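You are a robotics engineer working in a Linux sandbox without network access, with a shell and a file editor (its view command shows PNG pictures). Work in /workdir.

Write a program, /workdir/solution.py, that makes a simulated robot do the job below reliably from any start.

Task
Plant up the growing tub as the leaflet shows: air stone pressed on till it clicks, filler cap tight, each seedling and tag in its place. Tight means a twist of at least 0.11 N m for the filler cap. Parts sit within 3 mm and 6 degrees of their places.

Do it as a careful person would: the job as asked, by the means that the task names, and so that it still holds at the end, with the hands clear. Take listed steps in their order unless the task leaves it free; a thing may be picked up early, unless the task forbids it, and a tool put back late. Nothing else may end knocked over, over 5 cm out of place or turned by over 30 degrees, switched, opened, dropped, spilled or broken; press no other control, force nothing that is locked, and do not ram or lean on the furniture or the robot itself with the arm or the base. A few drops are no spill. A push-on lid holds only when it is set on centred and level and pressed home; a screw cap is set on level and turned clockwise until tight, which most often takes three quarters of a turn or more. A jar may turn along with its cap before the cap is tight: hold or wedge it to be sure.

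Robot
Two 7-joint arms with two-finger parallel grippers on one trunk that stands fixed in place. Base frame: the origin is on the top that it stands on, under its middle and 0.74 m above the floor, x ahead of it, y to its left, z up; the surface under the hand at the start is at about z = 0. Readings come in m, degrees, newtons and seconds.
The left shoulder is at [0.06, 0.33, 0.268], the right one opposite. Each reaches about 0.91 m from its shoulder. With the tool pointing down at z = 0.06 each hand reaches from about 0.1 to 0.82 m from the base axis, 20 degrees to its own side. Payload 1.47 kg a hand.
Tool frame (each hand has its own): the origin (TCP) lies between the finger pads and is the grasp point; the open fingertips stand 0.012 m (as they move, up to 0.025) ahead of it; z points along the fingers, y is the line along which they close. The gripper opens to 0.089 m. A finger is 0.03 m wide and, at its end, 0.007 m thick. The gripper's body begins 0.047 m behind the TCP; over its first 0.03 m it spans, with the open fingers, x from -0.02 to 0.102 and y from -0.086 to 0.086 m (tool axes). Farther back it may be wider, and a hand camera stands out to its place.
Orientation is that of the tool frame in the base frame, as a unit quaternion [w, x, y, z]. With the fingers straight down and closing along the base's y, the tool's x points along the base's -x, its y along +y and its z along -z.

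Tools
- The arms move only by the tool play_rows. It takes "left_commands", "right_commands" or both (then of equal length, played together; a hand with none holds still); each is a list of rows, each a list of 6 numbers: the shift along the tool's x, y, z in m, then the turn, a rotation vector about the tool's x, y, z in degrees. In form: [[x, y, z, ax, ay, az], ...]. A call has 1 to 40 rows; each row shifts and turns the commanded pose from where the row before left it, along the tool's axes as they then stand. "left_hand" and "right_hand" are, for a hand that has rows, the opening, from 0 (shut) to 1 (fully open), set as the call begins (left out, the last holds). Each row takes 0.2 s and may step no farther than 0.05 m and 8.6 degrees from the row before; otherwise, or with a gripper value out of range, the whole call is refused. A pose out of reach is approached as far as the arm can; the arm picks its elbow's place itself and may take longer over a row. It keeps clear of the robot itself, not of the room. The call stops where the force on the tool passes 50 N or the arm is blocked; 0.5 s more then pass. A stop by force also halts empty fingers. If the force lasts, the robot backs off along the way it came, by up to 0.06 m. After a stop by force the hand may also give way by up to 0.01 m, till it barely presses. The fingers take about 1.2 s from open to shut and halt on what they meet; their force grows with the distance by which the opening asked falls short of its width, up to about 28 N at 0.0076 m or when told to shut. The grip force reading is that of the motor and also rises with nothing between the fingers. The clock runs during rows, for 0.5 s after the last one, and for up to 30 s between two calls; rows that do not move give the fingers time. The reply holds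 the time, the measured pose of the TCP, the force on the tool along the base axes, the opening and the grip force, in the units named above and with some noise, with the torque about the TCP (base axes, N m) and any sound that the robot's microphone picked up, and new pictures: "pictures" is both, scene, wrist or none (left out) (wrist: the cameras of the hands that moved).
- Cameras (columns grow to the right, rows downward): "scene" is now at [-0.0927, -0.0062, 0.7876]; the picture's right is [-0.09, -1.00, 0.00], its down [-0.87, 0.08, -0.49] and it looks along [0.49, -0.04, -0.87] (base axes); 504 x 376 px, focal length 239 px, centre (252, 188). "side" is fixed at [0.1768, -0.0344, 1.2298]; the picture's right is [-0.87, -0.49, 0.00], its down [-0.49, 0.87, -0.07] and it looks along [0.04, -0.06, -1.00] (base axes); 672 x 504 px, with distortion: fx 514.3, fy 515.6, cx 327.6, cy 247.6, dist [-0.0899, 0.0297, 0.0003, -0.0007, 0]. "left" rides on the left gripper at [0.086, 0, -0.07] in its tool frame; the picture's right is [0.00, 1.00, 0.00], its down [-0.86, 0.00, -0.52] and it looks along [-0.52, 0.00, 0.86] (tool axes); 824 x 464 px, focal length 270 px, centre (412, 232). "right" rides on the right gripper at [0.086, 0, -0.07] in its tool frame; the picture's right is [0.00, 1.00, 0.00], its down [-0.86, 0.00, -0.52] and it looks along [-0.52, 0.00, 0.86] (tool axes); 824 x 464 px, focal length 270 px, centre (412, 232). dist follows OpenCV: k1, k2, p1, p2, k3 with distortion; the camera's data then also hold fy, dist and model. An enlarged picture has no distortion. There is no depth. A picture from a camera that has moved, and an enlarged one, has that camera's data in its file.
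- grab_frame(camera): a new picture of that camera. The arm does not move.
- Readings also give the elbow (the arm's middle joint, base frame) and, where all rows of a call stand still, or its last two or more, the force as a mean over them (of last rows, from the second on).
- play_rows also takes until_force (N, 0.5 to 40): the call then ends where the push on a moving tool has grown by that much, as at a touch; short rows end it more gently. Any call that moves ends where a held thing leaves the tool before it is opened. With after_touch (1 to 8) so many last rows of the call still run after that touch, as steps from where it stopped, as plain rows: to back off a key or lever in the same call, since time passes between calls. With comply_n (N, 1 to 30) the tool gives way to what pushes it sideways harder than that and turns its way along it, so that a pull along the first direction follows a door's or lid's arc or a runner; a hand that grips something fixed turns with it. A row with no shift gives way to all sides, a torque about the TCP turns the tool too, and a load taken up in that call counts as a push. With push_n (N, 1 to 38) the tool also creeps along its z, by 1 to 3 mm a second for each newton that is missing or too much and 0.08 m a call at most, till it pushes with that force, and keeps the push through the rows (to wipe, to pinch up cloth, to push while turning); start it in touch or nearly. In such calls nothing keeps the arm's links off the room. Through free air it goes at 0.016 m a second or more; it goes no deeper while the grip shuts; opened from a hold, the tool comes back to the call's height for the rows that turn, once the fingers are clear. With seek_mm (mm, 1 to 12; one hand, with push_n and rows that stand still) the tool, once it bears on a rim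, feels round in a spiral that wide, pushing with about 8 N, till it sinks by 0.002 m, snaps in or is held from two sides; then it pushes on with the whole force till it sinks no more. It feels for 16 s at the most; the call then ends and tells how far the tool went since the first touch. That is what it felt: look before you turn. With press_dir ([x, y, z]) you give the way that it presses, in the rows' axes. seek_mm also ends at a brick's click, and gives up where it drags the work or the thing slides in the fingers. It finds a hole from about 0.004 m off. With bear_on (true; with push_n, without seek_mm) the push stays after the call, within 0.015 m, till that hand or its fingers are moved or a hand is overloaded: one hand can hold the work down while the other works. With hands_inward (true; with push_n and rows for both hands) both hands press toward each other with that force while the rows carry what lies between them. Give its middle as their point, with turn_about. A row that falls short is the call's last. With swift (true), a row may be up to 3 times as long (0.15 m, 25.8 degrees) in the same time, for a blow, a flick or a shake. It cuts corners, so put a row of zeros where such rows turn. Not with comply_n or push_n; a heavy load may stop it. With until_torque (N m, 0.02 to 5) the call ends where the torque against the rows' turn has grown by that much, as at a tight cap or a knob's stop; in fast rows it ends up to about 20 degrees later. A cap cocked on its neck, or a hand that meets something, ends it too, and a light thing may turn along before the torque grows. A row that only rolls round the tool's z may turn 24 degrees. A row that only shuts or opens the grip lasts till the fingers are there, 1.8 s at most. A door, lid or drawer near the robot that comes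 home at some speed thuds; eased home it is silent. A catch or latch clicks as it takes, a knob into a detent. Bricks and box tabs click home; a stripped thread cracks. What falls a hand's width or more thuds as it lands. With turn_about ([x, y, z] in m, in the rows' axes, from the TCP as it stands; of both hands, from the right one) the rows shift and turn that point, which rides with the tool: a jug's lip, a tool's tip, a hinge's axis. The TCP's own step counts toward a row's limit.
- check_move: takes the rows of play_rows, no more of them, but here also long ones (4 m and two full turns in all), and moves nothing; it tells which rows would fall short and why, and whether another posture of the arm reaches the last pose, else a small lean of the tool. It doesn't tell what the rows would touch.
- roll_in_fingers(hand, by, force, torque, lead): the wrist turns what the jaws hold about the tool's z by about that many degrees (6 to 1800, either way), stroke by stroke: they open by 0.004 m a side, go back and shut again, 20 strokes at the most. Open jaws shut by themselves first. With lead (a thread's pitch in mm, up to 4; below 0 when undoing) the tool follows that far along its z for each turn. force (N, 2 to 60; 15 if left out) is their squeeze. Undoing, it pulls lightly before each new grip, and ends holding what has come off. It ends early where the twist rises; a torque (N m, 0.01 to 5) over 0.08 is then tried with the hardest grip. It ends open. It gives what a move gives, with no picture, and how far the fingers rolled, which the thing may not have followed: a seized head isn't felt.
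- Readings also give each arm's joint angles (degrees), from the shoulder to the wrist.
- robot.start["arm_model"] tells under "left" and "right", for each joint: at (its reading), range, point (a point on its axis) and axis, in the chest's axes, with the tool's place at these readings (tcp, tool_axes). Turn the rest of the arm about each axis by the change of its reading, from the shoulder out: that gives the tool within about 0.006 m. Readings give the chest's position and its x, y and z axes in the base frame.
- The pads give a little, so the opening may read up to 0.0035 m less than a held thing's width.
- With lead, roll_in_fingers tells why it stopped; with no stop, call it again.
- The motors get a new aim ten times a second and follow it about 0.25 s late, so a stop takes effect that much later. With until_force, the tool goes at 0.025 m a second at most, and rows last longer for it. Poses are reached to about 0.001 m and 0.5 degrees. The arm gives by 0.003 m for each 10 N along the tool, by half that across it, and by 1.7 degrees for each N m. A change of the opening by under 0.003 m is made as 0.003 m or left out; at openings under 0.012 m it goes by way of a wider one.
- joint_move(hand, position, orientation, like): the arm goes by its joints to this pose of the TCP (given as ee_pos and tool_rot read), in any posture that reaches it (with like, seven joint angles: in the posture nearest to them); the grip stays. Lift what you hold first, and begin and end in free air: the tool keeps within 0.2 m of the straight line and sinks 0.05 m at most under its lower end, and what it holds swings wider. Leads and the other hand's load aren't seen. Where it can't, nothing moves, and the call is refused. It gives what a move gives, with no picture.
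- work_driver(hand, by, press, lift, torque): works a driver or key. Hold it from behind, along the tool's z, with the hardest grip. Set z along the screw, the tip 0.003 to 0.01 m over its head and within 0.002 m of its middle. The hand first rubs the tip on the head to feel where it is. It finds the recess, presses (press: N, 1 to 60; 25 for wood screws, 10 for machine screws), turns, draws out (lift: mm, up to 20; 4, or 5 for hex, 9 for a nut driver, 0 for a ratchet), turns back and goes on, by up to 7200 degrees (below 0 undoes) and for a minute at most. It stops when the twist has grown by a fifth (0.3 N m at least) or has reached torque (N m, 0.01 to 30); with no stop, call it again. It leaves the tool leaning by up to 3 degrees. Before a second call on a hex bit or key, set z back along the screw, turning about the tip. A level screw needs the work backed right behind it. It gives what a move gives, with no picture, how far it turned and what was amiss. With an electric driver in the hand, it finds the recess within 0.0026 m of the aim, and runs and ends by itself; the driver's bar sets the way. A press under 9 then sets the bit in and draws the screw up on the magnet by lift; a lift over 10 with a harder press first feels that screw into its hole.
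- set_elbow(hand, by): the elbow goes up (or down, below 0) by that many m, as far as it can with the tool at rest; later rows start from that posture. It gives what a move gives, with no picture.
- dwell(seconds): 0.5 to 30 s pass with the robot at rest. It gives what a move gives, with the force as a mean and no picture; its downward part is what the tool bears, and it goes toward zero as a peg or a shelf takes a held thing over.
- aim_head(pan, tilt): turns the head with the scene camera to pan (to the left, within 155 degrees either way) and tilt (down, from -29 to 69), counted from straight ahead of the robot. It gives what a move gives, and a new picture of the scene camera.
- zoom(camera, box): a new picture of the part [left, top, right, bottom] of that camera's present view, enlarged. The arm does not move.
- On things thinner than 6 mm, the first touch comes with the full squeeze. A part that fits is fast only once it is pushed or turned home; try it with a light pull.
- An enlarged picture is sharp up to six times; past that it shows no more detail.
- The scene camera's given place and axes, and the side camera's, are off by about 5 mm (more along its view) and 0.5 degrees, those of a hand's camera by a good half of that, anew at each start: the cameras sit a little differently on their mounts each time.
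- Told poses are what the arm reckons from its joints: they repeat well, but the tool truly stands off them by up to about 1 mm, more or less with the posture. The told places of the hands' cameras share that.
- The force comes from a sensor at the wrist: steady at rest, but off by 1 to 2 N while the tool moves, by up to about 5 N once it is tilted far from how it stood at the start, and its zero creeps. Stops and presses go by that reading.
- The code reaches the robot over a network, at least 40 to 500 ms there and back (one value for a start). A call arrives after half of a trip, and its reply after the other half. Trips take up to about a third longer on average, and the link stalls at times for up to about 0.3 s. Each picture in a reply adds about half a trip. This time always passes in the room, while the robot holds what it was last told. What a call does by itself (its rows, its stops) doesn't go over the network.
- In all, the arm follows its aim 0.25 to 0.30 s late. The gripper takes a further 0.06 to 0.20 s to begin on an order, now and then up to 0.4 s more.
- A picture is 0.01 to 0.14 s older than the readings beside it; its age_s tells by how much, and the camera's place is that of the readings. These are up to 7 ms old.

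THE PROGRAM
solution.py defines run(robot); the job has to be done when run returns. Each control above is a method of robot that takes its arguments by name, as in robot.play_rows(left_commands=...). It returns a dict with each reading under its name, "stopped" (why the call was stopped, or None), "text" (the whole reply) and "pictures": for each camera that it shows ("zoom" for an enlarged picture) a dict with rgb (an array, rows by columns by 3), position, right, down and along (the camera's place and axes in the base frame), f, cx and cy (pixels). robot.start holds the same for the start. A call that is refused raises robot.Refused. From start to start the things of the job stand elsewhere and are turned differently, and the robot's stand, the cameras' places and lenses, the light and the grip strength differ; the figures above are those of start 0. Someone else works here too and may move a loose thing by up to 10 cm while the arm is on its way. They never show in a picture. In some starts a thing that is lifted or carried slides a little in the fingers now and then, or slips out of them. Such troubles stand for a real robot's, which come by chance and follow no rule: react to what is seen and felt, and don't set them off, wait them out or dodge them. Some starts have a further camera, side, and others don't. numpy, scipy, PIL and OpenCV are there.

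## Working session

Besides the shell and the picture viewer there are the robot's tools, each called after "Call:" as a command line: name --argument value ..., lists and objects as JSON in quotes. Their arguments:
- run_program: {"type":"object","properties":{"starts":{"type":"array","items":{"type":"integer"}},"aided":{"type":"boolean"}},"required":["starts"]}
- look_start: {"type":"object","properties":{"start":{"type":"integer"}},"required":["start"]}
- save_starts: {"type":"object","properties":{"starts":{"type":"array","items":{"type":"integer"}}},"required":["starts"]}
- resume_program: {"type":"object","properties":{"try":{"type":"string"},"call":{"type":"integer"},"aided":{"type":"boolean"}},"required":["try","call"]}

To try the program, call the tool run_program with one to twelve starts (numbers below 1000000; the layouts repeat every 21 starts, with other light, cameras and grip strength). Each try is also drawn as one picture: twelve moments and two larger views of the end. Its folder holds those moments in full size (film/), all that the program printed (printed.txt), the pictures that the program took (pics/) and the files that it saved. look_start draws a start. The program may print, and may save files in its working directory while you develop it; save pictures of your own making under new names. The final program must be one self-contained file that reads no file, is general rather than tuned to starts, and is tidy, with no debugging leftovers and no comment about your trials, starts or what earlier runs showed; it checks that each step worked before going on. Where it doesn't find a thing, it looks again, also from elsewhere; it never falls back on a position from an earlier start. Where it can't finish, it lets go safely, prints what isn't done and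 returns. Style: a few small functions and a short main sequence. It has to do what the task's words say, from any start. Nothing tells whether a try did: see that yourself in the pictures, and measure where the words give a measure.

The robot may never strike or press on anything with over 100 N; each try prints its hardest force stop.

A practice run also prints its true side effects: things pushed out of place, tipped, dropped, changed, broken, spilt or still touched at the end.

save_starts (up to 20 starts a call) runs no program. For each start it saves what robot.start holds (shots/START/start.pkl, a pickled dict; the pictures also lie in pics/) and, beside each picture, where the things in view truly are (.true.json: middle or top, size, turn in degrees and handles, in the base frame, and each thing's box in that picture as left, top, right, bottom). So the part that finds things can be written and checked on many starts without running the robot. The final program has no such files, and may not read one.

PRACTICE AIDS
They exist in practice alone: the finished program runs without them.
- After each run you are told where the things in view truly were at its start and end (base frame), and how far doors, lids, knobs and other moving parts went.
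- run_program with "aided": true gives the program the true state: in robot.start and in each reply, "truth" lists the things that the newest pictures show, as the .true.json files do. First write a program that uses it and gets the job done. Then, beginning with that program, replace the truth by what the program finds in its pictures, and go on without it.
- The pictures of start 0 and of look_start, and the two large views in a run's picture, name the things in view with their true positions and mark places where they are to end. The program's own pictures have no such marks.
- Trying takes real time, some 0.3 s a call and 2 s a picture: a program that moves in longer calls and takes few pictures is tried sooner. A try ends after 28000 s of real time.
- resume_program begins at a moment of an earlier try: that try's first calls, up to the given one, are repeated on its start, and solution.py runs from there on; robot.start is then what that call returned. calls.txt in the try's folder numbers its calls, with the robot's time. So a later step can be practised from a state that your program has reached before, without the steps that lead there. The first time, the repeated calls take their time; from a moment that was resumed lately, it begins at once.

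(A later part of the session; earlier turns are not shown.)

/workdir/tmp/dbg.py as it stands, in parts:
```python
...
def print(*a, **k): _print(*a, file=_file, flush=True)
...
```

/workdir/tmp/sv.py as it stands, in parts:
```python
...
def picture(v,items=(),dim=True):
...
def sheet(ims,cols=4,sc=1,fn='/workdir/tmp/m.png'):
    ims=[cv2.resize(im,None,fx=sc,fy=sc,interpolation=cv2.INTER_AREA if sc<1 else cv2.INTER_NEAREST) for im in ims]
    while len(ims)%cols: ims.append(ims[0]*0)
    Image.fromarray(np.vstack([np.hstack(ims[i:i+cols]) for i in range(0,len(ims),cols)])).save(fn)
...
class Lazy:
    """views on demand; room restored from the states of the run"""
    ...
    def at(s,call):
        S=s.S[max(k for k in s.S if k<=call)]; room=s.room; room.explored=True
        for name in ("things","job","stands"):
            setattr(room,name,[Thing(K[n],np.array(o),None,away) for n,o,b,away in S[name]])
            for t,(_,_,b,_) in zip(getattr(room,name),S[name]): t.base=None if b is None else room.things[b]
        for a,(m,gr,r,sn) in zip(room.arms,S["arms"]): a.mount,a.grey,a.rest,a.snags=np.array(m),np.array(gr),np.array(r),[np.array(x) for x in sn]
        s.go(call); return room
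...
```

```bash
cd /workdir; cat > tmp/t1.py <<'E'
import sys; sys.path.insert(0,'/workdir/tmp')
from s4 import *
Z=Lazy('045_start114')
for i in list(range(655,666))+list(range(690,704)):
    n,kw,r=Z.L[i]
    s='left' if i>680 else 'right'
    print(i,n,len(kw.get(s+'_commands',[])),r[s+'_ee_pos'],r[s+'_contact_force'],r[s+'_ft_torque'],r[s+'_finger_gap'],r.get('stopped'),[l for l in r['text'].split('\n') if 'heard' in l])
Z.at(686)
sheet([picture(Z(i),dim=False) for i in (665,691,694,701)],2)
E
python3 tmp/t1.py
```

```text
655 joint_move 0 [0.3999, -0.0658, 0.2497] [0.2, 0.1, 1.3] [0.0, 0.02, -0.02] 0.0024 None []Traceback (most recent call last):
  File "/workdir/tmp/t1.py", line 7, in <module>
    print(i,n,len(kw.get(s+'_commands',[])),r[s+'_ee_pos'],r[s+'_contact_force'],r[s+'_ft_torque'],r[s+'_finger_gap'],r.get('stopped'),[l for l in r['text'].split('\n') if 'heard' in l])
                                            ~^^^^^^^^^^^^^
KeyError: 'right_ee_pos'
```

View /workdir/tmp/m.png

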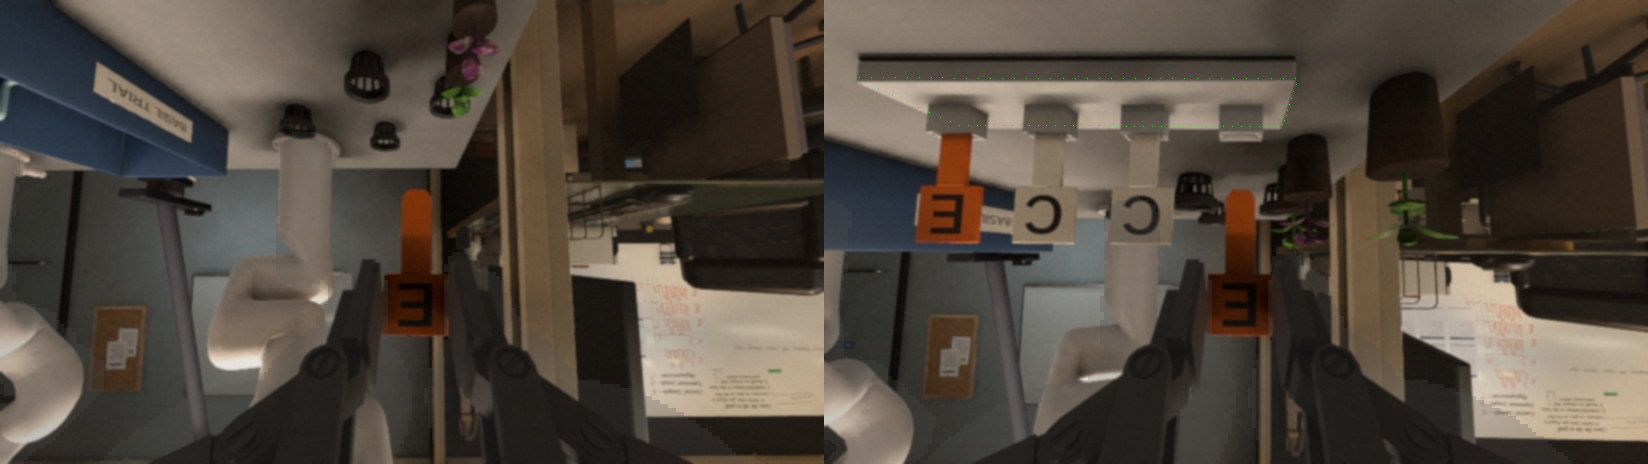

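```bash
cd /workdir; cat > tmp/t1.py <<'E'
import sys; sys.path.insert(0,'/workdir/tmp')
from s4 import *
Z=Lazy('045_start114')
for i in list(range(655,666))+list(range(690,704)):
    n,kw,r=Z.L[i]
    s='left' if i>680 else 'right'
    if s+'_ee_pos' in r: print(i,n,len(kw.get(s+'_commands',[])),r[s+'_ee_pos'],r[s+'_contact_force'],r[s+'_ft_torque'],r[s+'_finger_gap'],r.get('stopped'),[l for l in r['text'].split('\n') if 'heard' in l])
Z.at(686)
sheet([picture(Z(i),dim=False) for i in (665,691,694,701)],2)
E
python3 tmp/t1.py
```

```text
655 joint_move 0 [0.3999, -0.0658, 0.2497] [0.2, 0.1, 1.3] [0.0, 0.02, -0.02] 0.0024 None []
657 play_rows 2 [0.3988, -0.0653, 0.2498] [0.1, 0.1, 1.4] [0.0, 0.0, -0.02] 0.0024 None []
658 play_rows 6 [0.3994, -0.0664, 0.2031] [0.2, -0.1, 1.6] [0.03, 0.01, -0.01] 0.0024 None []
660 play_rows 2 [0.3994, -0.0662, 0.2032] [0.2, 0.1, 1.3] [0.01, 0.01, -0.02] 0.0024 None []
661 play_rows 40 [0.4004, -0.066, 0.1607] [0.2, 0.0, 2.0] [0.02, 0.0, -0.02] 0.0024 stopped in row 35 (right hand): the force on the tool changed by as much as was asked; the commanded pose now lies on the row's line, as far along as the tool got []
662 play_rows 2 [0.4004, -0.066, 0.1607] [0.2, -0.1, 1.5] [0.04, 0.02, -0.01] 0.016 None []
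663 play_rows 6 [0.4, -0.0663, 0.1908] [0.2, 0.0, 1.4] [0.03, 0.02, -0.02] 0.016 None []
664 play_rows 4 [0.3994, -0.0665, 0.2501] [0.3, -0.1, 1.3] [0.03, 0.02, -0.02] 0.016 None []
690 play_rows 2 [0.4019, -0.0725, 0.2506] [0.0, -0.8, -0.2] [0.12, 0.0, 0.0] 0.0284 None []
692 play_rows 2 [0.4032, -0.0729, 0.2505] [-0.2, -0.5, -0.3] [0.09, -0.03, 0.0] 0.0284 None []
693 play_rows 5 [0.4029, -0.0731, 0.2111] [0.1, -0.1, 0.3] [0.03, -0.01, 0.01] 0.0284 None []
695 play_rows 2 [0.4029, -0.0733, 0.2115] [-0.2, -0.5, 0.1] [0.09, -0.05, 0.01] 0.0288 None []
696 play_rows 7 [0.4027, -0.0722, 0.1612] [0.1, -0.5, -0.3] [0.09, 0.01, 0.02] 0.0284 None []
697 play_rows 1 [0.4029, -0.0725, 0.1612] [0.8, -1.9, -0.3] [-0.01, -0.11, -0.02] 0.0024 None []
698 play_rows 6 [0.4026, -0.0723, 0.191] [-0.3, -0.3, -2.1] [-0.06, -0.11, 0.02] 0.0024 None []
699 play_rows 4 [0.4031, -0.0726, 0.25] [-0.3, -0.1, -3.5] [0.1, -0.48, 0.02] 0.0024 None []
700 joint_move 0 [0.3995, -0.0663, 0.2499] [-0.1, -0.1, -3.4] [0.16, -0.43, 0.0] 0.0024 None []
702 joint_move 0 [0.4028, -0.0728, 0.2503] [0.1, -0.1, -1.7] [-0.08, -0.21, 0.04] 0.0024 None []
```

View /workdir/tmp/m.png

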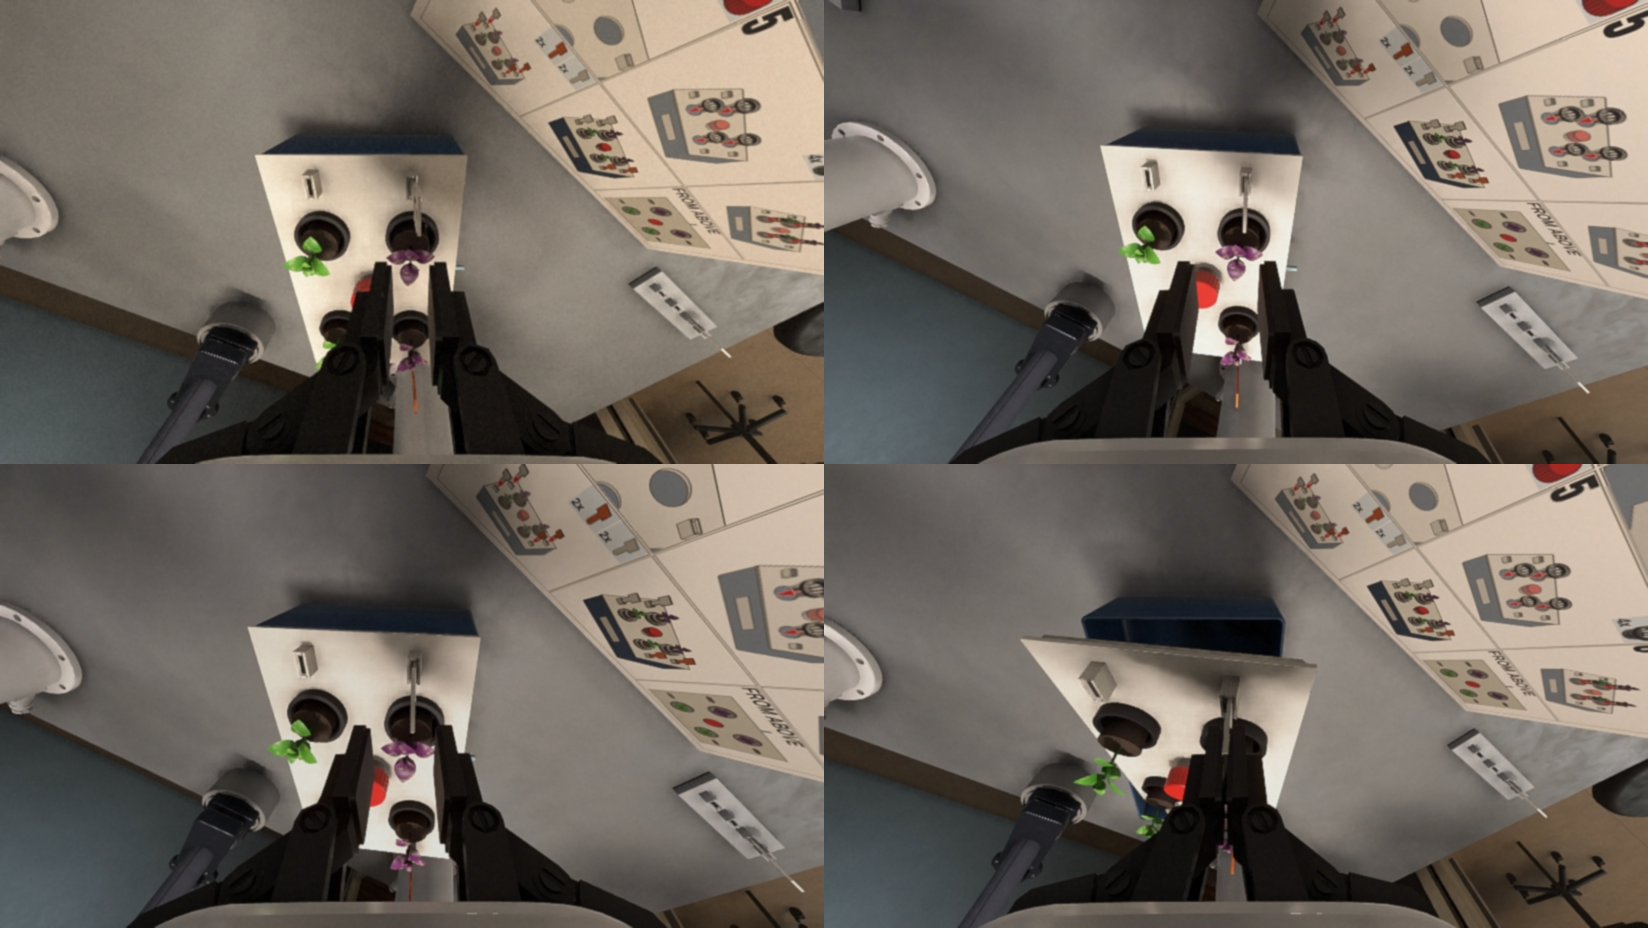

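```bash
cd /workdir; cat tmp/truths.py; ls runs/045_start106; ls tmp/*.py | tr '\n' ' '; tail -5 runs/045_start106/printed.txt | cut -c1-600
```

```text
import pickle, json, glob, numpy as np
def truth(s):
    th={}
    for f in glob.glob(f'/workdir/shots/{s}/pics/*.true.json'):
        for t in json.load(open(f))['things']:
            th[(t['name'],tuple(t['centre']))]=t
    return [th[k] for k in sorted(th)]
calls.txt
film
film.png
log.pkl
notes.pkl
notes.txt
pics
printed.txt
solution.py
states.pkl
tmp/ac1.py tmp/ac2.py tmp/an3.py tmp/an4.py tmp/an5.py tmp/b1.py tmp/b2.py tmp/b3.py tmp/b4.py tmp/brief.py tmp/c1.py tmp/ck.py tmp/cs.py tmp/dbg.py tmp/drops.py tmp/e1.py tmp/e2.py tmp/e3.py tmp/e4.py tmp/e5.py tmp/e6.py tmp/ed.py tmp/ev.py tmp/ev2.py tmp/ev3.py tmp/ev4.py tmp/f1.py tmp/f2.py tmp/f3.py tmp/f4.py tmp/f5.py tmp/f6.py tmp/f7.py tmp/fake.py tmp/fall.py tmp/fin.py tmp/fin2.py tmp/final.py tmp/fit0.py tmp/g1.py tmp/g2.py tmp/g3.py tmp/kin0.py tmp/lay.py tmp/lg.py tmp/lib0.py tmp/logs.py tmp/mk.py tmp/mkid.py tmp/mont.py tmp/o1.py tmp/overview.py tmp/p1.py tmp/p10.py tmp/p2.py tmp/p3.py tmp/p4.py tmp/p5.py tmp/p6.py tmp/p7.py tmp/p8.py tmp/p9.py tmp/pl1.py tmp/pl2.py tmp/pl3.py tmp/probe_drag.py tmp/probe_drop.py tmp/probe_drop2.py tmp/probe_drop3.py tmp/probe_flat.py tmp/probe_flat2.py tmp/probe_flat3.py tmp/probe_self.py tmp/probe_tag.py tmp/q1.py tmp/q10.py tmp/q11.py tmp/q12.py tmp/q2.py tmp/q3.py tmp/q4.py tmp/q5.py tmp/q6.py tmp/q7.py tmp/q8.py tmp/q9.py tmp/res.py tmp/rf.py tmp/s1.py tmp/s10.py tmp/s2.py tmp/s3.py tmp/s4.py tmp/s5.py tmp/s55.py tmp/s55b.py tmp/s55c.py tmp/s57.py tmp/s6.py tmp/s7.py tmp/s8.py tmp/s9.py tmp/sc1.py tmp/sc2.py tmp/sc3.py tmp/sc4.py tmp/sc5.py tmp/showpkl.py tmp/slides.py tmp/survey0.py tmp/sv.py tmp/sv2.py tmp/sv3.py tmp/sv4.py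 tmp/sv5.py tmp/sv6.py tmp/sv7.py tmp/sv8.py tmp/t1.py tmp/t2.py tmp/t3.py tmp/taglean.py tmp/tg.py tmp/tg2.py tmp/tg3.py tmp/tg4.py tmp/tg5.py tmp/truths.py tmp/v.py tmp/v1.py tmp/v2.py tmp/v3.py tmp/v4.py tmp/v54.py tmp/x1.py tmp/x2.py calls 736 t None real 2203
```

```bash
cd /workdir; cat tmp/taglean.py; cat tmp/res.py | head -40; grep -h "check .* tag" runs/045_start*/notes.txt | awk '{print}' | cut -c1-90; ls runs | tail -60 | tr '\n' ' '
```

```text
import sys,glob,pickle,numpy as np
np.set_printoptions(precision=1,suppress=True,linewidth=200)
for d in sorted(glob.glob('runs/'+sys.argv[1]+'*')):
    N=pickle.load(open(d+'/notes.pkl','rb')); L=pickle.load(open(d+'/log.pkl','rb'))
    sh=[]
    for i,what,name,A,B in N:
        if 'tag' not in name or name=='tag holder': continue
        if what=='short': sh.append((i,np.linalg.inv(A)@B))
        if what=='check' and sh:
            tr=[t for t in L[i][2].get('truth',[]) if t['name'].endswith('tag')]
            t=min(tr,key=lambda t:np.linalg.norm(np.array(t['centre'][:2])-A[:2,3]))
            side='left' if 'left_commands' in L[sh[-1][0]][1] else 'right'
            f=A[:3,:3].T@L[sh[-1][0]][2][side+'_contact_force']
            e=(np.linalg.inv(A)@np.r_[t['centre'],1])[:3]*1e3
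            print(d[-7:],i,side[0],'touch',sh[-2][1][:3,3]*1e3,'press',sh[-1][1][:3,3]*1e3,'F',f,'tilt',t['tilt'],'e',e[:2]); sh=[]
# build a solution that resumes: res.py RUN CALL
import sys,pickle,glob
S=pickle.load(open(f'/workdir/runs/{sys.argv[1]}/states.pkl','rb'))
if len(sys.argv)<3: print(sorted(S)); sys.exit()
s=''.join(open(f).read() for f in sorted(glob.glob('/workdir/src/*.py')))+open('/workdir/tmp/dbg.py').read()
s+=f'\nSTATE = {S[int(sys.argv[2])]!r}\n'+'''
def _run(robot):
    room = restore(robot, STATE)
    room.job = [j for k, j in enumerate(room.job) if any(t.fills(j) for t in room.things) or j is open_seat(room)] if ONE else room.job
    plant(room)
    REC.grab_frame(camera="scene")
'''+f'ONE = {len(sys.argv)<4}\n'
open('/workdir/solution.py','w').write(s)
[586] check orange tag d=[-1.5  1.1  0. ] -2.7/2.5 0.94
[609] check orange tag d=[-2.6  1.   0. ] 3.9/1.8 0.86
[632] check white tag d=[ 1.1  1.3 -0. ] 1.2/0.7 0.96
[712] check white tag d=[-0.8 -0.8 -0. ] -0.1/1.1 0.96
[495] check orange tag d=[ 2.6 -2.2  0.1] 0.6/3.1 1.0
[520] check orange tag d=[ 1.8 -1.6  0. ] 5.8/0.8 0.77
[543] check white tag d=[ 1.  -0.2 -0. ] 7.7/1.1 0.68
[566] check white tag d=[-0.6  4.   0.2] 7.1/4.6 0.76
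[724] check orange tag d=[ 1.2 -0.2  0.1] -0.6/3.7 0.98
[802] check orange tag d=[0.3 6.8 0. ] 0.2/2.5 0.56
[848] check white tag d=[-0.5  0.3  0.2] -0.3/4.7 0.9
[871] check white tag d=[-0.2  0.5  0. ] 0.4/0.3 1.0
[399] check orange tag d=[ 0.  -0.6  0.2] 0.6/5.2 0.92
[423] check orange tag d=[ 1.6 -0.1  0. ] 1.2/2.0 0.84
[446] check white tag d=[-3.  -1.   0.2] 6.7/4.9 0.63
[472] check white tag d=[ 3.8 -3.1  0.3] 3.7/6.9 0.72
[474] check orange tag d=[1.  3.1 0.1] 5.8/2.2 0.9
[499] check orange tag d=[-0.3  1.   0. ] -3.5/2.3 0.95
[579] check white tag d=[2.4 3.2 0. ] 0.3/3.1 0.77
[626] check white tag d=[-0.8  1.1  0.2] -0.5/5.1 0.76
[438] check orange tag d=[ 0.6 -2.   0. ] 1.0/2.0 0.95
[462] check orange tag d=[-5.7 -2.6  0.2] 4.1/5.2 0.89
[487] check white tag d=[2.5 1.1 0. ] -5.0/2.9 0.73
[510] check white tag d=[ 0.1  3.6 -0.1] 0.2/1.8 0.95
[390] check orange tag d=[ 3.4 -3.4  0.1] -5.5/3.7 0.82
[413] check orange tag d=[0.1 0.6 0. ] 0.4/1.3 0.92
[438] check white tag d=[-0.4  1.3  0. ] 0.9/1.5 0.83
[463] check white tag d=[-2.1 -1.8  0.1] -4.2/2.5 0.89
[508] check orange tag d=[ 1.2 -0.3  0.1] 1.0/2.7 0.97
[531] check orange tag d=[-1.1  0.8  0. ] -4.0/2.7 0.85
[556] check white tag d=[ 0.4 -0.7  0.1] 0.3/1.3 0.95
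[579] check white tag d=[ 1.8 -3.1  0.2] -4.6/6.6 0.83
[617] check orange tag d=[1.6 1.7 0.1] 4.4/3.7 0.73
[642] check orange tag d=[ 1.9 -5.1  0.1] -0.7/5.3 0.89
[665] check white tag d=[-2.6  3.6  0.3] 10.0/6.7 0.61
[419] check orange tag d=[-0.3 -3.7  0. ] 4.6/1.5 0.9
[445] check orange tag d=[ 1.  -4.   0.1] 2.0/3.3 0.93
[521] check white tag d=[0.6 0.3 0. ] -0.3/0.6 0.77
[565] check white tag d=[1.8 1.8 0. ] 4.1/1.9 0.89
[365] check orange tag d=[ 3.6 -3.6  0.4] -0.0/8.2 0.91
[390] check orange tag d=[-2.8  1.1  0. ] -5.3/1.6 0.8
[415] check white tag d=[ 0.1 -1.  -0. ] -0.0/1.2 1.0
[440] check white tag d=[-0.5 -0.1 -0. ] -0.3/1.1 1.0
[463] check orange tag d=[ 0.9 -0.   0.2] -1.2/4.7 0.84
[486] check orange tag d=[ 2.1 -1.3  0.1] -5.9/1.9 0.79
[509] check white tag d=[-1.8 -0.8 -0. ] -3.6/1.4 0.76
[532] check white tag d=[-0.6  2.3  0. ] -3.9/1.0 0.84
036_start1 037_start1 038_start1 039_start1 040_start74 040_start75 040_start76 040_start77 040_start78 040_start79 040_start80 040_start81 040_start82 040_start83 040_start84 040_start85 041_start75 041_start77 041_start78 041_start80 042_start86 042_start87 042_start88 042_start89 042_start90 042_start91 042_start92 042_start93 042_start95 042_start96 042_start97 042_start98 043_start100 043_start101 043_start102 043_start103 043_start104 043_start105 043_start88 043_start89 043_start90 043_start92 043_start98 043_start99 044_start63 044_start65 044_start68 044_start72 045_start106 045_start107 045_start108 045_start109 045_start110 045_start111 045_start112 045_start113 045_start114 045_start115 045_start116 045_start117 
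```

```bash
cd /workdir; for d in runs/0*; do if [ -f $d/notes.txt ]; then echo -n "$(basename $d):$(grep -c 'check .* tag' $d/notes.txt) "; fi; done; echo; sed -n 1,80p tmp/dbg.py
```

```text
014_start13:0 015_start13:0 016_start4:0 018_start0:0 018_start11:0 018_start13:0 018_start2:0 018_start4:0 018_start6:0 019_start2:0 020_start6:0 021_start21:2 021_start22:0 021_start23:0 021_start24:4 021_start25:0 021_start26:4 021_start27:4 021_start28:1 021_start29:0 021_start30:0 021_start31:0 021_start32:4 022_start33:0 022_start34:0 022_start35:0 022_start36:0 022_start37:0 022_start38:0 022_start39:0 022_start40:0 022_start41:0 022_start42:0 023_start43:0 023_start44:0 023_start45:4 023_start46:5 023_start47:4 023_start48:4 023_start49:4 023_start50:4 023_start51:4 023_start52:0 024_start52:0 025_start53:4 025_start54:4 025_start55:0 025_start56:4 025_start57:4 025_start58:4 025_start59:4 025_start60:4 025_start61:4 025_start62:4 025_start73:0 026_start54:2 026_start57:4 026_start60:4 027_start55:3 027_start63:4 027_start64:3 027_start65:3 027_start66:0 027_start67:4 027_start68:0 027_start69:4 027_start70:3 027_start71:0 027_start72:3 027_start94:0 028_start1:0 029_start1:0 030_start1:1 031_start1:0 032_start1:0 033_start1:0 034_start1:0 035_start1:0 036_start1:0 037_start1:1 038_start1:3 039_start1:0 040_start74:5 040_start75:4 040_start76:4 040_start77:4 040_start78:4 040_start79:4 040_start80:4 040_start81:4 040_start82:4 040_start83:4 040_start84:4 040_start85:4 041_start75:2 041_start77:3 041_start78:5 041_start80:7 042_start86:4 042_start87:4 042_start88:0 042_start89:3 042_start90:4 042_start91:4 042_start92:3 042_start93:4 042_start95:4 042_start96:4 042_start97:4 042_start98:0 043_start100:0 043_start101:6 043_start102:0 043_start103:3 043_start104:0 043_start105:1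 043_start88:4 043_start89:3 043_start90:4 043_start92:0 043_start98:4 043_start99:3 044_start63:1 044_start65:2 044_start68:3 044_start72:2 045_start106:4 045_start107:4 045_start108:4 045_start109:4 045_start110:4 045_start111:4 045_start112:4 045_start113:4 045_start114:3 045_start115:4 045_start116:4 045_start117:4 


# ---- test harness
import pickle, time, traceback, warnings
warnings.simplefilter("ignore"); np.set_printoptions(linewidth=400, suppress=True)
LIMIT = 1100; LOG = []; NOTES = []; REC = None
_print = print; _file = open('notes.txt', 'w')
def print(*a, **k): _print(*a, file=_file, flush=True)
TN={'tub':'growing tub','lid':'tub lid','green seedling':'green basil seedling','purple seedling':'purple basil seedling','orange tag':'experiment tag','white tag':'control tag'}
def NOTE(what, *a):
    out = f'[{len(LOG) - 1}] {what}'
    if a and isinstance(a[0], Thing):
        th, T = a[0], a[1]; D = inv(th.pose) @ T; a = a[2:]
        NOTES.append((len(LOG) - 1, what, th.kind.name, th.pose.copy(), T.copy()))
        out += f' {th.kind.name} d={np.round((T - th.pose)[:3, 3] * 1e3, 1)} {heading(D[:3, 0]):.1f}/{tilt(T):.1f}'
        X = [t for t in (REC.truth or []) if t['name'] == TN.get(th.kind.name, th.kind.name)]
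        if X and what != 'short':
            c = (T @ pose(0, 0.008 * (th.kind is TUB), th.kind.height / 2))[:3, 3]
            t = min(X, key=lambda t: norm(c - t['centre'])); e = c - t['centre']
            out += f' ERR={np.round(e * 1e3, 1)} tilt {t["tilt"]}' + ('' if th.kind.round else f' yaw {wrapped(heading(T[:3, 0]) - t["yaw"], 180):.1f}')
    print(out, *[np.round(x, 4 if np.ndim(x) else 2) if not isinstance(x, str) else x for x in a], flush=True)
class Rec:
    def __init__(s, robot):
        s.seen = {}; s.r = robot; s.start = robot.start; s.Refused = robot.Refused
        LOG.append(('start', {}, robot.start)); s.truth = robot.start.get('truth')
    def __getattr__(s, name):
        def f(**kw):
            if len(LOG) > LIMIT: raise SystemError('call limit')
            try: r = getattr(s.r, name)(**kw)
            except s.r.Refused as e:
                print('   REFUSED', name, e, kw.get('like')); raise
            q = dict(r)
            q['pictures'] = {k: dict(p, rgb=cv2.imencode('.jpg', p['rgb'], [1, 95, cv2.IMWRITE_JPEG_SAMPLING_FACTOR, cv2.IMWRITE_JPEG_SAMPLING_FACTOR_444])[1]) for k, p in r.get('pictures', {}).items()}
            LOG.append((name, kw, q)); s.truth = r.get('truth') or s.truth; s.seen.update({(t['name'], round(t['centre'][0], 2), round(t['centre'][1], 2)): t for t in r.get('truth', [])})
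            extra = [l[:150] for l in r.get('text', '').split('\n') if 'heard' in l or 'reach' in l or 'left the' in l]
            if r.get('stopped') or extra: print('     [%d] t=%s' % (len(LOG) - 1, r.get('t')), name, str(r.get('stopped')).split(': ', 1)[-1][:45], [e for e in extra if e[:7] != 'stopped'])
            return r
        return f
_run = run
def run(robot):
    global REC
    REC = Rec(robot); t0 = time.time()
    try: _run(REC)
    except Exception: print(traceback.format_exc())
    finally:
        pickle.dump(LOG, open('log.pkl', 'wb')); pickle.dump(NOTES, open('notes.pkl', 'wb'))
        _print('calls', len(LOG), 't', LOG[-1][2].get('t'), 'real', round(time.time() - t0))
STATES = {}
_advance = advance
def advance(room, seat):
    ix = lambda t: None if t is None else room.things.index(t)
    enc = lambda ts: [(t.kind.name, t.offset.tolist(), ix(t.base), t.away) for t in ts]
    STATES[len(LOG) - 1] = dict(things=enc(room.things), job=enc(room.job), stands=enc(room.stands), end=float(room.end),
        arms=[(a.mount.tolist(), a.grey.tolist(), a.rest.tolist(), [s.tolist() for s in a.snags]) for a in room.arms],
        model=REC.start["arm_model"], chest=list(REC.start["chest position"]))
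    pickle.dump(STATES, open('states.pkl', 'wb'))
    return _advance(room, seat)
def restore(robot, S):
    import types
    robot.start = dict(robot.start, arm_model=S["model"], pictures={"right": None}); robot.start["chest position"] = S["chest"]
    g = globals(); g["bench_end"] = lambda v: S["end"]; view = Room.view; Room.view = lambda *a: None
    room = Room(robot); Room.view = view; room.explored = True
    K = {k.name: k for k in (TUB, LID, LEAFLET, HOLDER, CAP, STONE, GREEN, PURPLE, POT, ORANGE, WHITE)}
    for name in ("things", "job", "stands"):
        setattr(room, name, [Thing(K[n], np.array(o), None, away) for n, o, b, away in S[name]])
        for t, (_, _, b, _) in zip(getattr(room, name), S[name]): t.base = None if b is None else room.things[b]
    for a, (m, gr, r, sn) in zip(room.arms, S["arms"]): a.mount, a.grey, a.rest, a.snags = np.array(m), np.array(gr), np.array(r), [np.array(s) for s in sn]
    return room
```

```bash
cd /workdir; grep -hE "check .* tag.*ERR" runs/0*/notes.txt | sed -E 's/.*check //' | cut -c1-120 | awk '{print}' | tail -60; echo; grep -hE "check .* tag.*ERR" runs/0*/notes.txt | sed -E 's/.* tilt ([0-9.]+).*/\1/' | sort -n | tr '\n' ' '
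```

```text
orange tag d=[-2.2  0.5  0. ] 0.9/2.2 ERR=[ 0.3 -0.3  0. ] tilt 0 yaw 0.8 0.78
white tag d=[ 0.5  0.  -0. ] -0.4/0.0 ERR=[ 1.1 -0.3 -0. ] tilt 0 yaw -0.4 0.9
white tag d=[4.2 0.4 0.1] -5.0/4.8 ERR=[ 5.9  1.3 -0.1] tilt 5 yaw -4.8 0.82
orange tag d=[-3.7  0.5  0.1] 2.7/1.9 ERR=[-1.5  0.5  0.1] tilt 5 yaw 3.0 0.59
orange tag d=[0.  0.6 0. ] 0.4/1.5 ERR=[-0.3 -0.5  0. ] tilt 0 yaw 0.8 0.76
white tag d=[0.4 0.2 0. ] 0.2/0.3 ERR=[ 0.  -0.1  0. ] tilt 0 yaw 0.6 0.92
white tag d=[ 2.8 -1.9  0.1] -3.3/5.0 ERR=[ 3.1 -0.3  0. ] tilt 5 yaw -3.1 0.94
orange tag d=[ 4.   0.7 -0. ] -4.3/2.3 ERR=[ 0.   0.8 -0. ] tilt 0 yaw -4.1 1.0
white tag d=[1.9 2.4 0.1] -2.8/2.5 ERR=[0.8 1.2 0. ] tilt 0 yaw -2.8 0.98
orange tag d=[-1.3 -5.9  0.1] 4.7/4.9 ERR=[ 1.5 -3.4  0. ] tilt 4 yaw 4.6 0.84
white tag d=[2.6 2.6 0. ] -1.1/2.7 ERR=[2.8 0.4 0. ] tilt 0 yaw -1.0 0.74
orange tag d=[0.9 0.  0. ] 2.9/0.8 ERR=[ 1.2 -0.2  0. ] tilt 2 yaw 2.6 0.84
orange tag d=[1.2 2.1 0.1] 0.0/3.6 ERR=[1.9 1.3 0. ] tilt 2 yaw 0.8 0.92
orange tag d=[-2.1 -0.9 -0. ] -5.7/0.1 ERR=[-2.2 -2.1 -0. ] tilt 0 yaw -6.0 0.97
white tag d=[-2.9 -1.2  0.1] -7.4/4.8 ERR=[-3.2  0.2 -0. ] tilt 3 yaw -7.7 0.77
white tag d=[0.7 0.7 0. ] -0.2/0.3 ERR=[0.1 0.3 0. ] tilt 0 yaw -0.3 0.87
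orange tag d=[ 1.3 -1.9  0.1] 0.5/4.1 ERR=[ 0.  -0.3 -0. ] tilt 4 yaw 0.3 0.89
white tag d=[-0.8 -6.6  0.1] -0.1/2.9 ERR=[ 1.3 -2.2  0. ] tilt 5 yaw -0.0 0.87
white tag d=[-1.2 -0.2  0. ] -4.1/0.6 ERR=[ 0.8 -1.4  0. ] tilt 0 yaw -4.1 0.86
orange tag d=[ 0.4 -0.7 -0. ] -10.4/1.5 ERR=[ 0.2 -1.8 -0. ] tilt 3 yaw -10.3 0.9
orange tag d=[2.1 2.4 0. ] 5.5/2.3 ERR=[0.3 2.1 0. ] tilt 0 yaw 6.3 0.95
white tag d=[ 0.4 -1.8  0. ] 3.8/3.7 ERR=[ 1. -3. -0.] tilt 5 yaw 3.6 0.74
white tag d=[ 2.6 -1.1  0.1] 2.5/4.6 ERR=[ 2.9 -2.   0. ] tilt 4 yaw 2.3 0.67
orange tag d=[2.7 0.2 0. ] 2.9/0.6 ERR=[ 3.6 -2.2  0. ] tilt 1 yaw 2.6 0.84
orange tag d=[ 1.3 -0.2 -0. ] -0.7/0.0 ERR=[ 1.  -1.1 -0. ] tilt 3 yaw -0.5 0.82
orange tag d=[-5.9  3.3  0.1] 0.1/2.2 ERR=[-2.1  2.5  0. ] tilt 4 yaw 0.3 0.82
orange tag d=[-1.2 -0.8  0.2] -1.1/2.6 ERR=[-0.6 -1.4  0.2] tilt 4 yaw -1.0 1.0
orange tag d=[3.  0.2 0.1] 1.7/2.7 ERR=[1.7 0.3 0. ] tilt 0 yaw 1.7 0.86
white tag d=[ 0.1  0.2 -0. ] -0.5/0.6 ERR=[ 0.4  0.6 -0. ] tilt 0 yaw -0.3 0.98
white tag d=[ 2.7  0.3 -0. ] -10.0/3.5 ERR=[ 4.   0.3 -0.1] tilt 5 yaw -9.8 0.72
orange tag d=[ 3.8 -0.3  0.1] 5.9/3.3 ERR=[ 2.  -0.4  0. ] tilt 1 yaw 5.4 0.83
orange tag d=[-1.3 -1.6  0.2] -3.0/4.1 ERR=[-1.2 -1.9  0.1] tilt 0 yaw -3.4 0.88
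white tag d=[ 3.3 -2.   1.7] 0.7/93.0 ERR=[-0.7  0.8  1.1] tilt 90 yaw 0.2 0.83
orange tag d=[-2.7  1.5  0.1] -0.1/2.7 ERR=[-1.9  0.5  0. ] tilt 0 yaw -0.5 0.87
orange tag d=[ 2.1 -4.   0.1] 4.3/3.7 ERR=[ 1.7 -1.4  0. ] tilt 0 yaw 3.8 0.82
orange tag d=[3.2 0.2 0.1] -4.3/3.9 ERR=[ 1.8 -1.1  0. ] tilt 0 yaw -4.6 0.87
white tag d=[-0.6  0.7 -0. ] -0.3/0.5 ERR=[-0.7 -1.4 -0. ] tilt 0 yaw -0.5 0.91
white tag d=[0.1 2.2 0.2] 1.0/3.7 ERR=[1.2 1.8 0.1] tilt 2 yaw 0.6 0.79
orange tag d=[1.5 5.7 0.2] 6.2/5.3 ERR=[0.2 4.2 0. ] tilt 2 yaw 5.9 0.76
orange tag d=[1.1 3.8 0.2] 6.4/5.6 ERR=[1.  2.9 0. ] tilt 5 yaw 6.3 0.74
white tag d=[-2.1 -2.2  0. ] -2.6/1.6 ERR=[-2.2 -0.3  0. ] tilt 2 yaw -2.8 0.76
orange tag d=[ 3.  -1.1  0.1] 1.7/3.1 ERR=[ 1.6 -1.8  0. ] tilt 0 yaw 2.3 0.79
orange tag d=[-0.1  2.9  0.1] 0.1/4.8 ERR=[-0.1  2.6  0. ] tilt 3 yaw -0.4 0.9
white tag d=[-2.6  2.8  0.1] 4.3/4.4 ERR=[-1.3  1.7  0. ] tilt 1 yaw 4.8 0.79
white tag d=[0.9 2.2 0. ] -3.7/2.3 ERR=[ 1.2  2.3 -0. ] tilt 0 yaw -4.1 0.89
orange tag d=[-2.8  1.1  0. ] 0.3/2.9 ERR=[-1.8  0.9 -0. ] tilt 0 yaw 0.1 0.83
orange tag d=[-0.5 -1.2 -0. ] 2.4/2.0 ERR=[-0.5 -1.6 -0. ] tilt 0 yaw 2.2 0.84
white tag d=[0.  2.1 0. ] 0.2/1.8 ERR=[ 0.1  1.4 -0. ] tilt 0 yaw -0.1 0.97
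white tag d=[ 2.  -0.3  0. ] 6.7/1.6 ERR=[ 0.5 -0.3  0. ] tilt 5 yaw 6.3 0.84
orange tag d=[-2.6  0.4  0.1] 4.8/4.3 ERR=[-1.   1.2  0.1] tilt 3 yaw 5.0 0.83
orange tag d=[0.9 2.3 0. ] 0.8/2.1 ERR=[0.5 1.6 0. ] tilt 0 yaw 0.9 0.98
white tag d=[-5.6  1.2  0.4] 7.1/8.7 ERR=[1.1 2.9 0. ] tilt 4 yaw 7.0 0.93
orange tag d=[-3.8 -0.6  0. ] -0.1/2.5 ERR=[-0.6 -1.3 -0. ] tilt 0 yaw 0.4 0.85
orange tag d=[0. 0. 0.] -0.0/0.0 ERR=[ 0.1 -0.3  0. ] tilt 0 yaw 0.2 -0.0
orange tag d=[ 0.9 -1.   0. ] -2.3/2.4 ERR=[0.4 0.5 0. ] tilt 0 yaw -2.3 0.94
orange tag d=[ 0.3 -0.2  1.5] 1.0/92.5 ERR=[-0.6 -0.   1.1] tilt 90 yaw -0.4 1.0
orange tag d=[0. 0. 0.] -0.0/0.0 ERR=[-39.7  -0.6  38. ] tilt 101 yaw 0.1 -0.0
orange tag d=[-2.   1.1 -0.4] -0.3/89.5 ERR=[-0.2  0.1  1. ] tilt 90 yaw -0.2 1.0
orange tag d=[ 3.3  3.1 -1.6] 0.8/87.8 ERR=[1.2 2.  0.8] tilt 90 yaw 0.8 0.91
orange tag d=[-1.3 -1.  -0. ] -1.4/3.1 ERR=[-2.3 -1.2 -0.1] tilt 3 yaw -0.9 0.85

0 0 0 0 0 0 0 0 0 0 0 0 0 0 0 0 0 0 0 0 0 0 0 0 0 0 0 0 0 0 0 0 0 0 0 0 0 0 0 0 0 0 0 0 0 0 0 0 0 0 0 0 0 0 0 0 0 0 0 0 0 0 0 0 0 0 0 0 0 0 0 0 0 0 0 0 0 0 0 0 0 0 0 0 0 0 0 0 0 0 0 0 0 0 0 0 1 1 1 1 1 1 1 1 1 1 1 1 1 2 2 2 2 2 2 2 2 2 2 2 2 2 2 2 2 2 2 2 2 2 2 3 3 3 3 3 3 3 3 3 3 3 3 3 3 3 3 3 3 4 4 4 4 4 4 4 4 4 4 4 4 4 4 4 4 4 4 4 4 4 4 4 5 5 5 5 5 5 5 5 5 5 5 5 5 5 5 5 5 5 5 5 5 5 5 5 5 5 5 5 5 5 5 5 5 5 5 5 5 5 5 5 5 5 5 5 5 5 5 5 90 90 90 90 90 90 90 101 
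```

```bash
cd /workdir; grep -hE "identify .* tag.*(lid|holder)$" runs/0[234]*/notes.txt | cut -c1-140 | tail -40;  grep -hE "CARRY .* tag [a-z]+ ([1-9]|0\.[1-9])" runs/04*/notes.txt | cut -c1-100
```

```text
[1743] identify orange tag d=[ 192.1 -242.2 -185.7] -92.3/19.8 ERR=[  7.2 137.   -0.8] tilt 0 yaw 2.9 0.52 6 tag holder
[1805] identify orange tag d=[ -49.2   12.  -109. ] 46.8/20.5 ERR=[-73.   34.2  87.7] tilt 0 yaw 47.1 0.41 6 lid
[1826] identify orange tag d=[ 132.9  184.2 -111.1] 42.2/3.0 ERR=[102.8 195.5  87.8] tilt 0 yaw 42.5 0.5 6 lid
[1848] identify orange tag d=[  75.8  246.7 -109.4] 47.8/10.4 ERR=[ 38.6 258.3  89. ] tilt 0 yaw 48.1 0.44 6 lid
[1870] identify orange tag d=[ 192.6 -244.4 -187.2] -94.4/3.6 ERR=[  6.4 145.9  -0.4] tilt 0 yaw 0.9 0.52 6 tag holder
[211] identify orange tag d=[ 131.2 -553.7 -159.7] 36.1/8.0 ERR=[   4.6 -138.9   -0.3] tilt 0 yaw 1.4 0.38 6 tag holder
[375] identify orange tag d=[ 131.1 -554.7 -159.6] 34.8/9.1 ERR=[   4.5 -139.2   -0.3] tilt 0 yaw 0.4 0.39 6 tag holder
[481] identify orange tag d=[ 131.2 -550.7 -160. ] 35.0/5.6 ERR=[   4.7 -137.7   -0.4] tilt 0 yaw -0.3 0.37 6 tag holder
[652] identify orange tag d=[ 131.1 -554.6 -159.7] 35.6/9.3 ERR=[   4.6 -139.    -0.4] tilt 0 yaw 1.1 0.36 6 tag holder
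[135] identify orange tag d=[0. 0. 0.] -0.0/0.0 ERR=[-0.   0.7  0. ] tilt 2 yaw -0.5 0.86 6 lid
[553] identify white tag d=[ 1.5  0.1 -0.5] -2.8/1.1 ERR=[ 0.6 -0.1 -0.5] tilt 1 yaw -2.6 0.8 6 tag holder
[598] identify white tag d=[-1.  -0.1  0.1] -177.9/3.5 ERR=[-0.8  0.3 -0. ] tilt 5 yaw 2.4 0.89 6 lid
[653] identify white tag d=[ -0.    0.6 -29.7] -0.0/5.0 ERR=[1.1 0.3 0.5] tilt 6 yaw 0.8 0.91 6 tag holder
[699] identify white tag d=[2.4 1.  0.2] 0.2/1.8 ERR=[-0.5 -0.2  0.2] tilt 0 yaw 0.2 0.86 6 lid
[416] identify orange tag d=[ 0.  -0.8  0.4] -179.4/4.7 ERR=[-0.4  0.1  0.3] tilt 5 yaw 1.0 0.9 6 lid
[594] identify white tag d=[-2.7  0.1 -8.8] -1.0/0.0 ERR=[-1.  -1.2  0. ] tilt 2 yaw -0.8 0.82 6 tag holder
[420] identify orange tag d=[ -0.5   0.4 -29.1] -0.1/0.0 0.81 6 tag holder
[544] identify orange tag d=[-0.8 -0.5 -8.2] -0.8/0.0 0.8 6 tag holder
[1333] identify orange tag d=[  0.3  -1.3 -69.3] 0.3/0.0 ERR=[0.7 0.  0. ] tilt 0 yaw 0.1 0.91 6 tag holder
[975] identify orange tag d=[0. 0. 0.] -180.0/0.0 ERR=[-0.9  0.7 -0. ] tilt 3 yaw 0.1 1.0 6 lid
[1106] identify orange tag d=[0.8 0.4 0.5] 179.1/4.7 ERR=[0.3 0.6 0.4] tilt 4 yaw -0.8 0.96 6 lid
[1152] identify orange tag d=[0. 0. 0.] 0.0/0.0 ERR=[ 0.4  0.3 -0. ] tilt 0 yaw 0.1 0.92 6 lid
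[519] identify orange tag d=[ -0.4   0.2 -29.4] -0.2/0.0 ERR=[-0.1  0.7  0. ] tilt 0 yaw 2.7 0.94 6 tag holder
[1218] identify white tag d=[-332.5  -31.5   88.5] -7.6/13.3 ERR=[-15.3 -86.1  -0.3] tilt 0 yaw 3.2 0.57 6 lid
[594] identify orange tag d=[ -0.3   0.6 -11.4] -0.2/0.0 ERR=[0.6 1.  0. ] tilt 0 yaw -0.3 0.94 6 tag holder
[1259] identify orange tag d=[ -0.6   0.4 -53.4] 0.4/0.0 ERR=[ 1.1 -0.7  0. ] tilt 0 yaw 2.2 0.94 6 tag holder
[1409] identify white tag d=[-3.4  0.5 -1.4] 1.5/6.7 ERR=[-0.5 -0.6 -1.6] tilt 4 yaw 2.1 0.91 6 tag holder
[168] identify orange tag d=[ 0.7  0.9 -1.5] 0.3/0.8 ERR=[-0.5 -0.  -1.5] tilt 0 yaw 0.4 0.91 6 tag holder
[275] identify orange tag d=[0. 0. 0.] 0.0/0.0 ERR=[-1.3  0.4  0. ] tilt 3 yaw 0.6 0.99 6 tag holder
[687] identify white tag d=[  0.1   1.6 -30.3] 0.9/2.4 0.95 6 tag holder
[733] identify white tag d=[ 0.3  1.  -0.6] -179.5/0.2 0.9 6 lid
[779] identify orange tag d=[ -1.1   0.9 -30.2] 0.0/0.0 0.91 6 tag holder
[824] identify orange tag d=[0. 0. 0.] -180.0/0.0 0.97 6 lid
[554] identify white tag d=[ -0.8   0.2 -28.5] -0.5/1.3 0.89 6 tag holder
[602] identify white tag d=[0. 0. 0.] -180.0/0.0 0.92 6 lid
[686] identify white tag d=[-1.6  1.3  0.3] 0.6/6.8 0.94 6 lid
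[979] identify white tag d=[-0.3  0.6  0.1] -0.0/0.0 0.92 6 tag holder
[1000] identify white tag d=[-37.   68.4 -45.4] -5.7/9.2 0.61 6 lid
[498] identify white tag d=[  0.6  -0.1 -31.9] 0.9/3.5 0.89 6 tag holder
[542] identify white tag d=[0.2 0.6 0.2] 179.8/0.6 0.88 6 lid
[444] CARRY white tag right 90.0 -> 90.0 lean 24.0 24.0 -2.17 13.0
[506] CARRY white tag right 90.0 -> 0.0 lean 24.0 66.0 8.04 26.0
[553] CARRY white tag right 1.11 -> 0.0 lean 0.82 0.75 11.34 26.0
[653] CARRY white tag right 5.01 -> 0.0 lean 5.0 0.37 13.74 26.0
[535] CARRY white tag right 104.41 -> 0.0 lean 24.0 80.41 5.3 26.0
[925] CARRY orange tag right 90.0 -> 0.0 lean 36.0 54.0 2.92 26.0
[1056] CARRY orange tag right 90.0 -> 0.0 lean 12.0 78.0 2.76 26.0
[1106] CARRY orange tag left 4.66 -> 0.0 lean 4.66 0.28 13.5 26.0
[1370] CARRY white tag right 90.0 -> 90.0 lean 12.0 12.0 -5.41 26.0
[1416] CARRY white tag right 90.0 -> 0.0 lean 36.0 54.0 9.02 26.0
[1499] CARRY white tag right 19.0 -> 0.0 lean 12.0 31.0 4.93 26.0
[474] CARRY white tag left 90.0 -> 0.0 lean 12.0 78.0 -0.79 26.0
[1363] CARRY white tag right 19.0 -> 0.0 lean 12.0 31.0 10.38 26.0
[1409] CARRY white tag right 6.66 -> 0.0 lean 6.61 0.87 13.4 26.0
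[124] CARRY orange tag right 77.62 -> 0.0 lean 24.29 53.59 1.8 26.0
[417] CARRY white tag right 90.0 -> 90.0 lean 24.0 24.0 -7.77 26.0
[150] CARRY orange tag right 90.0 -> 90.0 lean 12.0 12.0 -8.0 26.0
[197] CARRY orange tag right 90.0 -> 0.0 lean 36.0 54.0 -3.84 26.0
[246] CARRY orange tag right 101.86 -> 90.0 lean 12.0 23.87 -8.61 26.0
[292] CARRY orange tag right 90.0 -> 0.0 lean 36.0 54.0 -4.47 26.0
[372] CARRY orange tag right 90.0 -> 90.0 lean 12.0 12.0 -13.2 26.0
[171] CARRY orange tag right 90.0 -> 90.0 lean 12.0 12.0 -10.64 13.0
[217] CARRY orange tag right 90.0 -> 0.0 lean 36.0 54.0 -6.49 26.0
[407] CARRY orange tag right 90.0 -> 90.0 lean 12.0 12.0 -9.27 26.0
[687] CARRY white tag right 2.4 -> 0.0 lean 2.32 0.61 13.46 26.0
[554] CARRY white tag right 1.32 -> 0.0 lean 1.22 0.51 13.44 26.0
[686] CARRY white tag left 6.79 -> 0.0 lean 6.77 0.63 13.37 26.0
[498] CARRY white tag right 3.5 -> 0.0 lean 3.49 0.09 13.4 26.0
```

```bash
cd /workdir; tail -qn1 runs/045_start*/printed.txt; tail -qn1 runs/044_start*/printed.txt; ls -l --time-style=full-iso runs/045_start*/printed.txt runs/045_start*/solution.py | awk '{print $7,$9}'; cat tmp/final.py; cat tmp/ed.py; grep -h SETBACK runs/045_*/notes.txt | sort | uniq -c | sort -rn
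```

```text
calls 736 t None real 2203
calls 569 t None real 1827
calls 874 t None real 2356
calls 475 t None real 1560
calls 629 t None real 2006
calls 513 t None real 1543
calls 466 t None real 1578
calls 582 t None real 1742
calls 1101 t None real 3615
calls 568 t None real 1885
calls 443 t None real 1359
calls 535 t None real 1499
calls 421 t 864.4 real 1167
calls 421 t 976.3 real 1252
calls 421 t None real 1266
calls 421 t 1037.4 real 1278
06:26:21.471540068 runs/045_start106/printed.txt
05:49:37.719323522 runs/045_start106/solution.py
06:18:57.433488510 runs/045_start107/printed.txt
05:48:29.699090170 runs/045_start107/solution.py
06:28:18.549463311 runs/045_start108/printed.txt
05:49:00.984321200 runs/045_start108/solution.py
06:14:28.141500604 runs/045_start109/printed.txt
05:48:27.223996832 runs/045_start109/solution.py
06:23:09.733477180 runs/045_start110/printed.txt
05:49:42.202997963 runs/045_start110/solution.py
06:14:12.828925494 runs/045_start111/printed.txt
05:48:29.240739395 runs/045_start111/solution.py
06:15:20.147642173 runs/045_start112/printed.txt
05:49:01.260832588 runs/045_start112/solution.py
06:17:31.369773871 runs/045_start113/printed.txt
05:48:28.660982882 runs/045_start113/solution.py
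06:49:52.233405213 runs/045_start114/printed.txt
05:49:35.911256194 runs/045_start114/solution.py
06:21:02.198263798 runs/045_start115/printed.txt
05:49:36.156626485 runs/045_start115/solution.py
06:11:41.033508108 runs/045_start116/printed.txt
05:49:01.145853438 runs/045_start116/solution.py
06:14:09.908850602 runs/045_start117/printed.txt
05:49:09.214028109 runs/045_start117/solution.py
"""Build the clean solution from src."""
import glob, re, ast, sys
text = "".join(open(f).read() for f in sorted(glob.glob('/workdir/src/*.py')))
lines = [l for l in text.split("\n") if not re.match(r'\s*(NOTE\(|REC\.)', l)]
text = "\n".join(lines).replace('print("SETBACK", setback)', 'print(f"Setback: {setback}.")')
ast.parse(text)
assert not re.search(r'NOTE|REC\b|SETBACK', text)
open(sys.argv[1] if len(sys.argv) > 1 else '/workdir/solution.py', 'w').write(text)
print(len(text.split("\n")), "lines; longest", max(map(len, text.split("\n"))))
def sub(f,a,b):
    f='/workdir/'+f; t=open(f).read(); assert a in t,(f,a); open(f,'w').write(t.replace(a,b))
def cut(f,a,b,new):
    f='/workdir/'+f; t=open(f).read(); i=t.index(a); j=t.index(b,i+1) if b else len(t); open(f,'w').write(t[:i]+new+t[j:])
      6 SETBACK something slipped out of the right hand
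      3 SETBACK the net pot is not where it was
      3 SETBACK the lid is not where it was
      1 SETBACK the tub did not stay where it was
      1 SETBACK the lid did not stay where it was
      1 SETBACK the green seedling does not go into its place
      1 SETBACK the filler cap is not where it was
      1 SETBACK the air stone is not where it was
      1 SETBACK a white tag is not in sight
      1 SETBACK a net pot is not in sight
```

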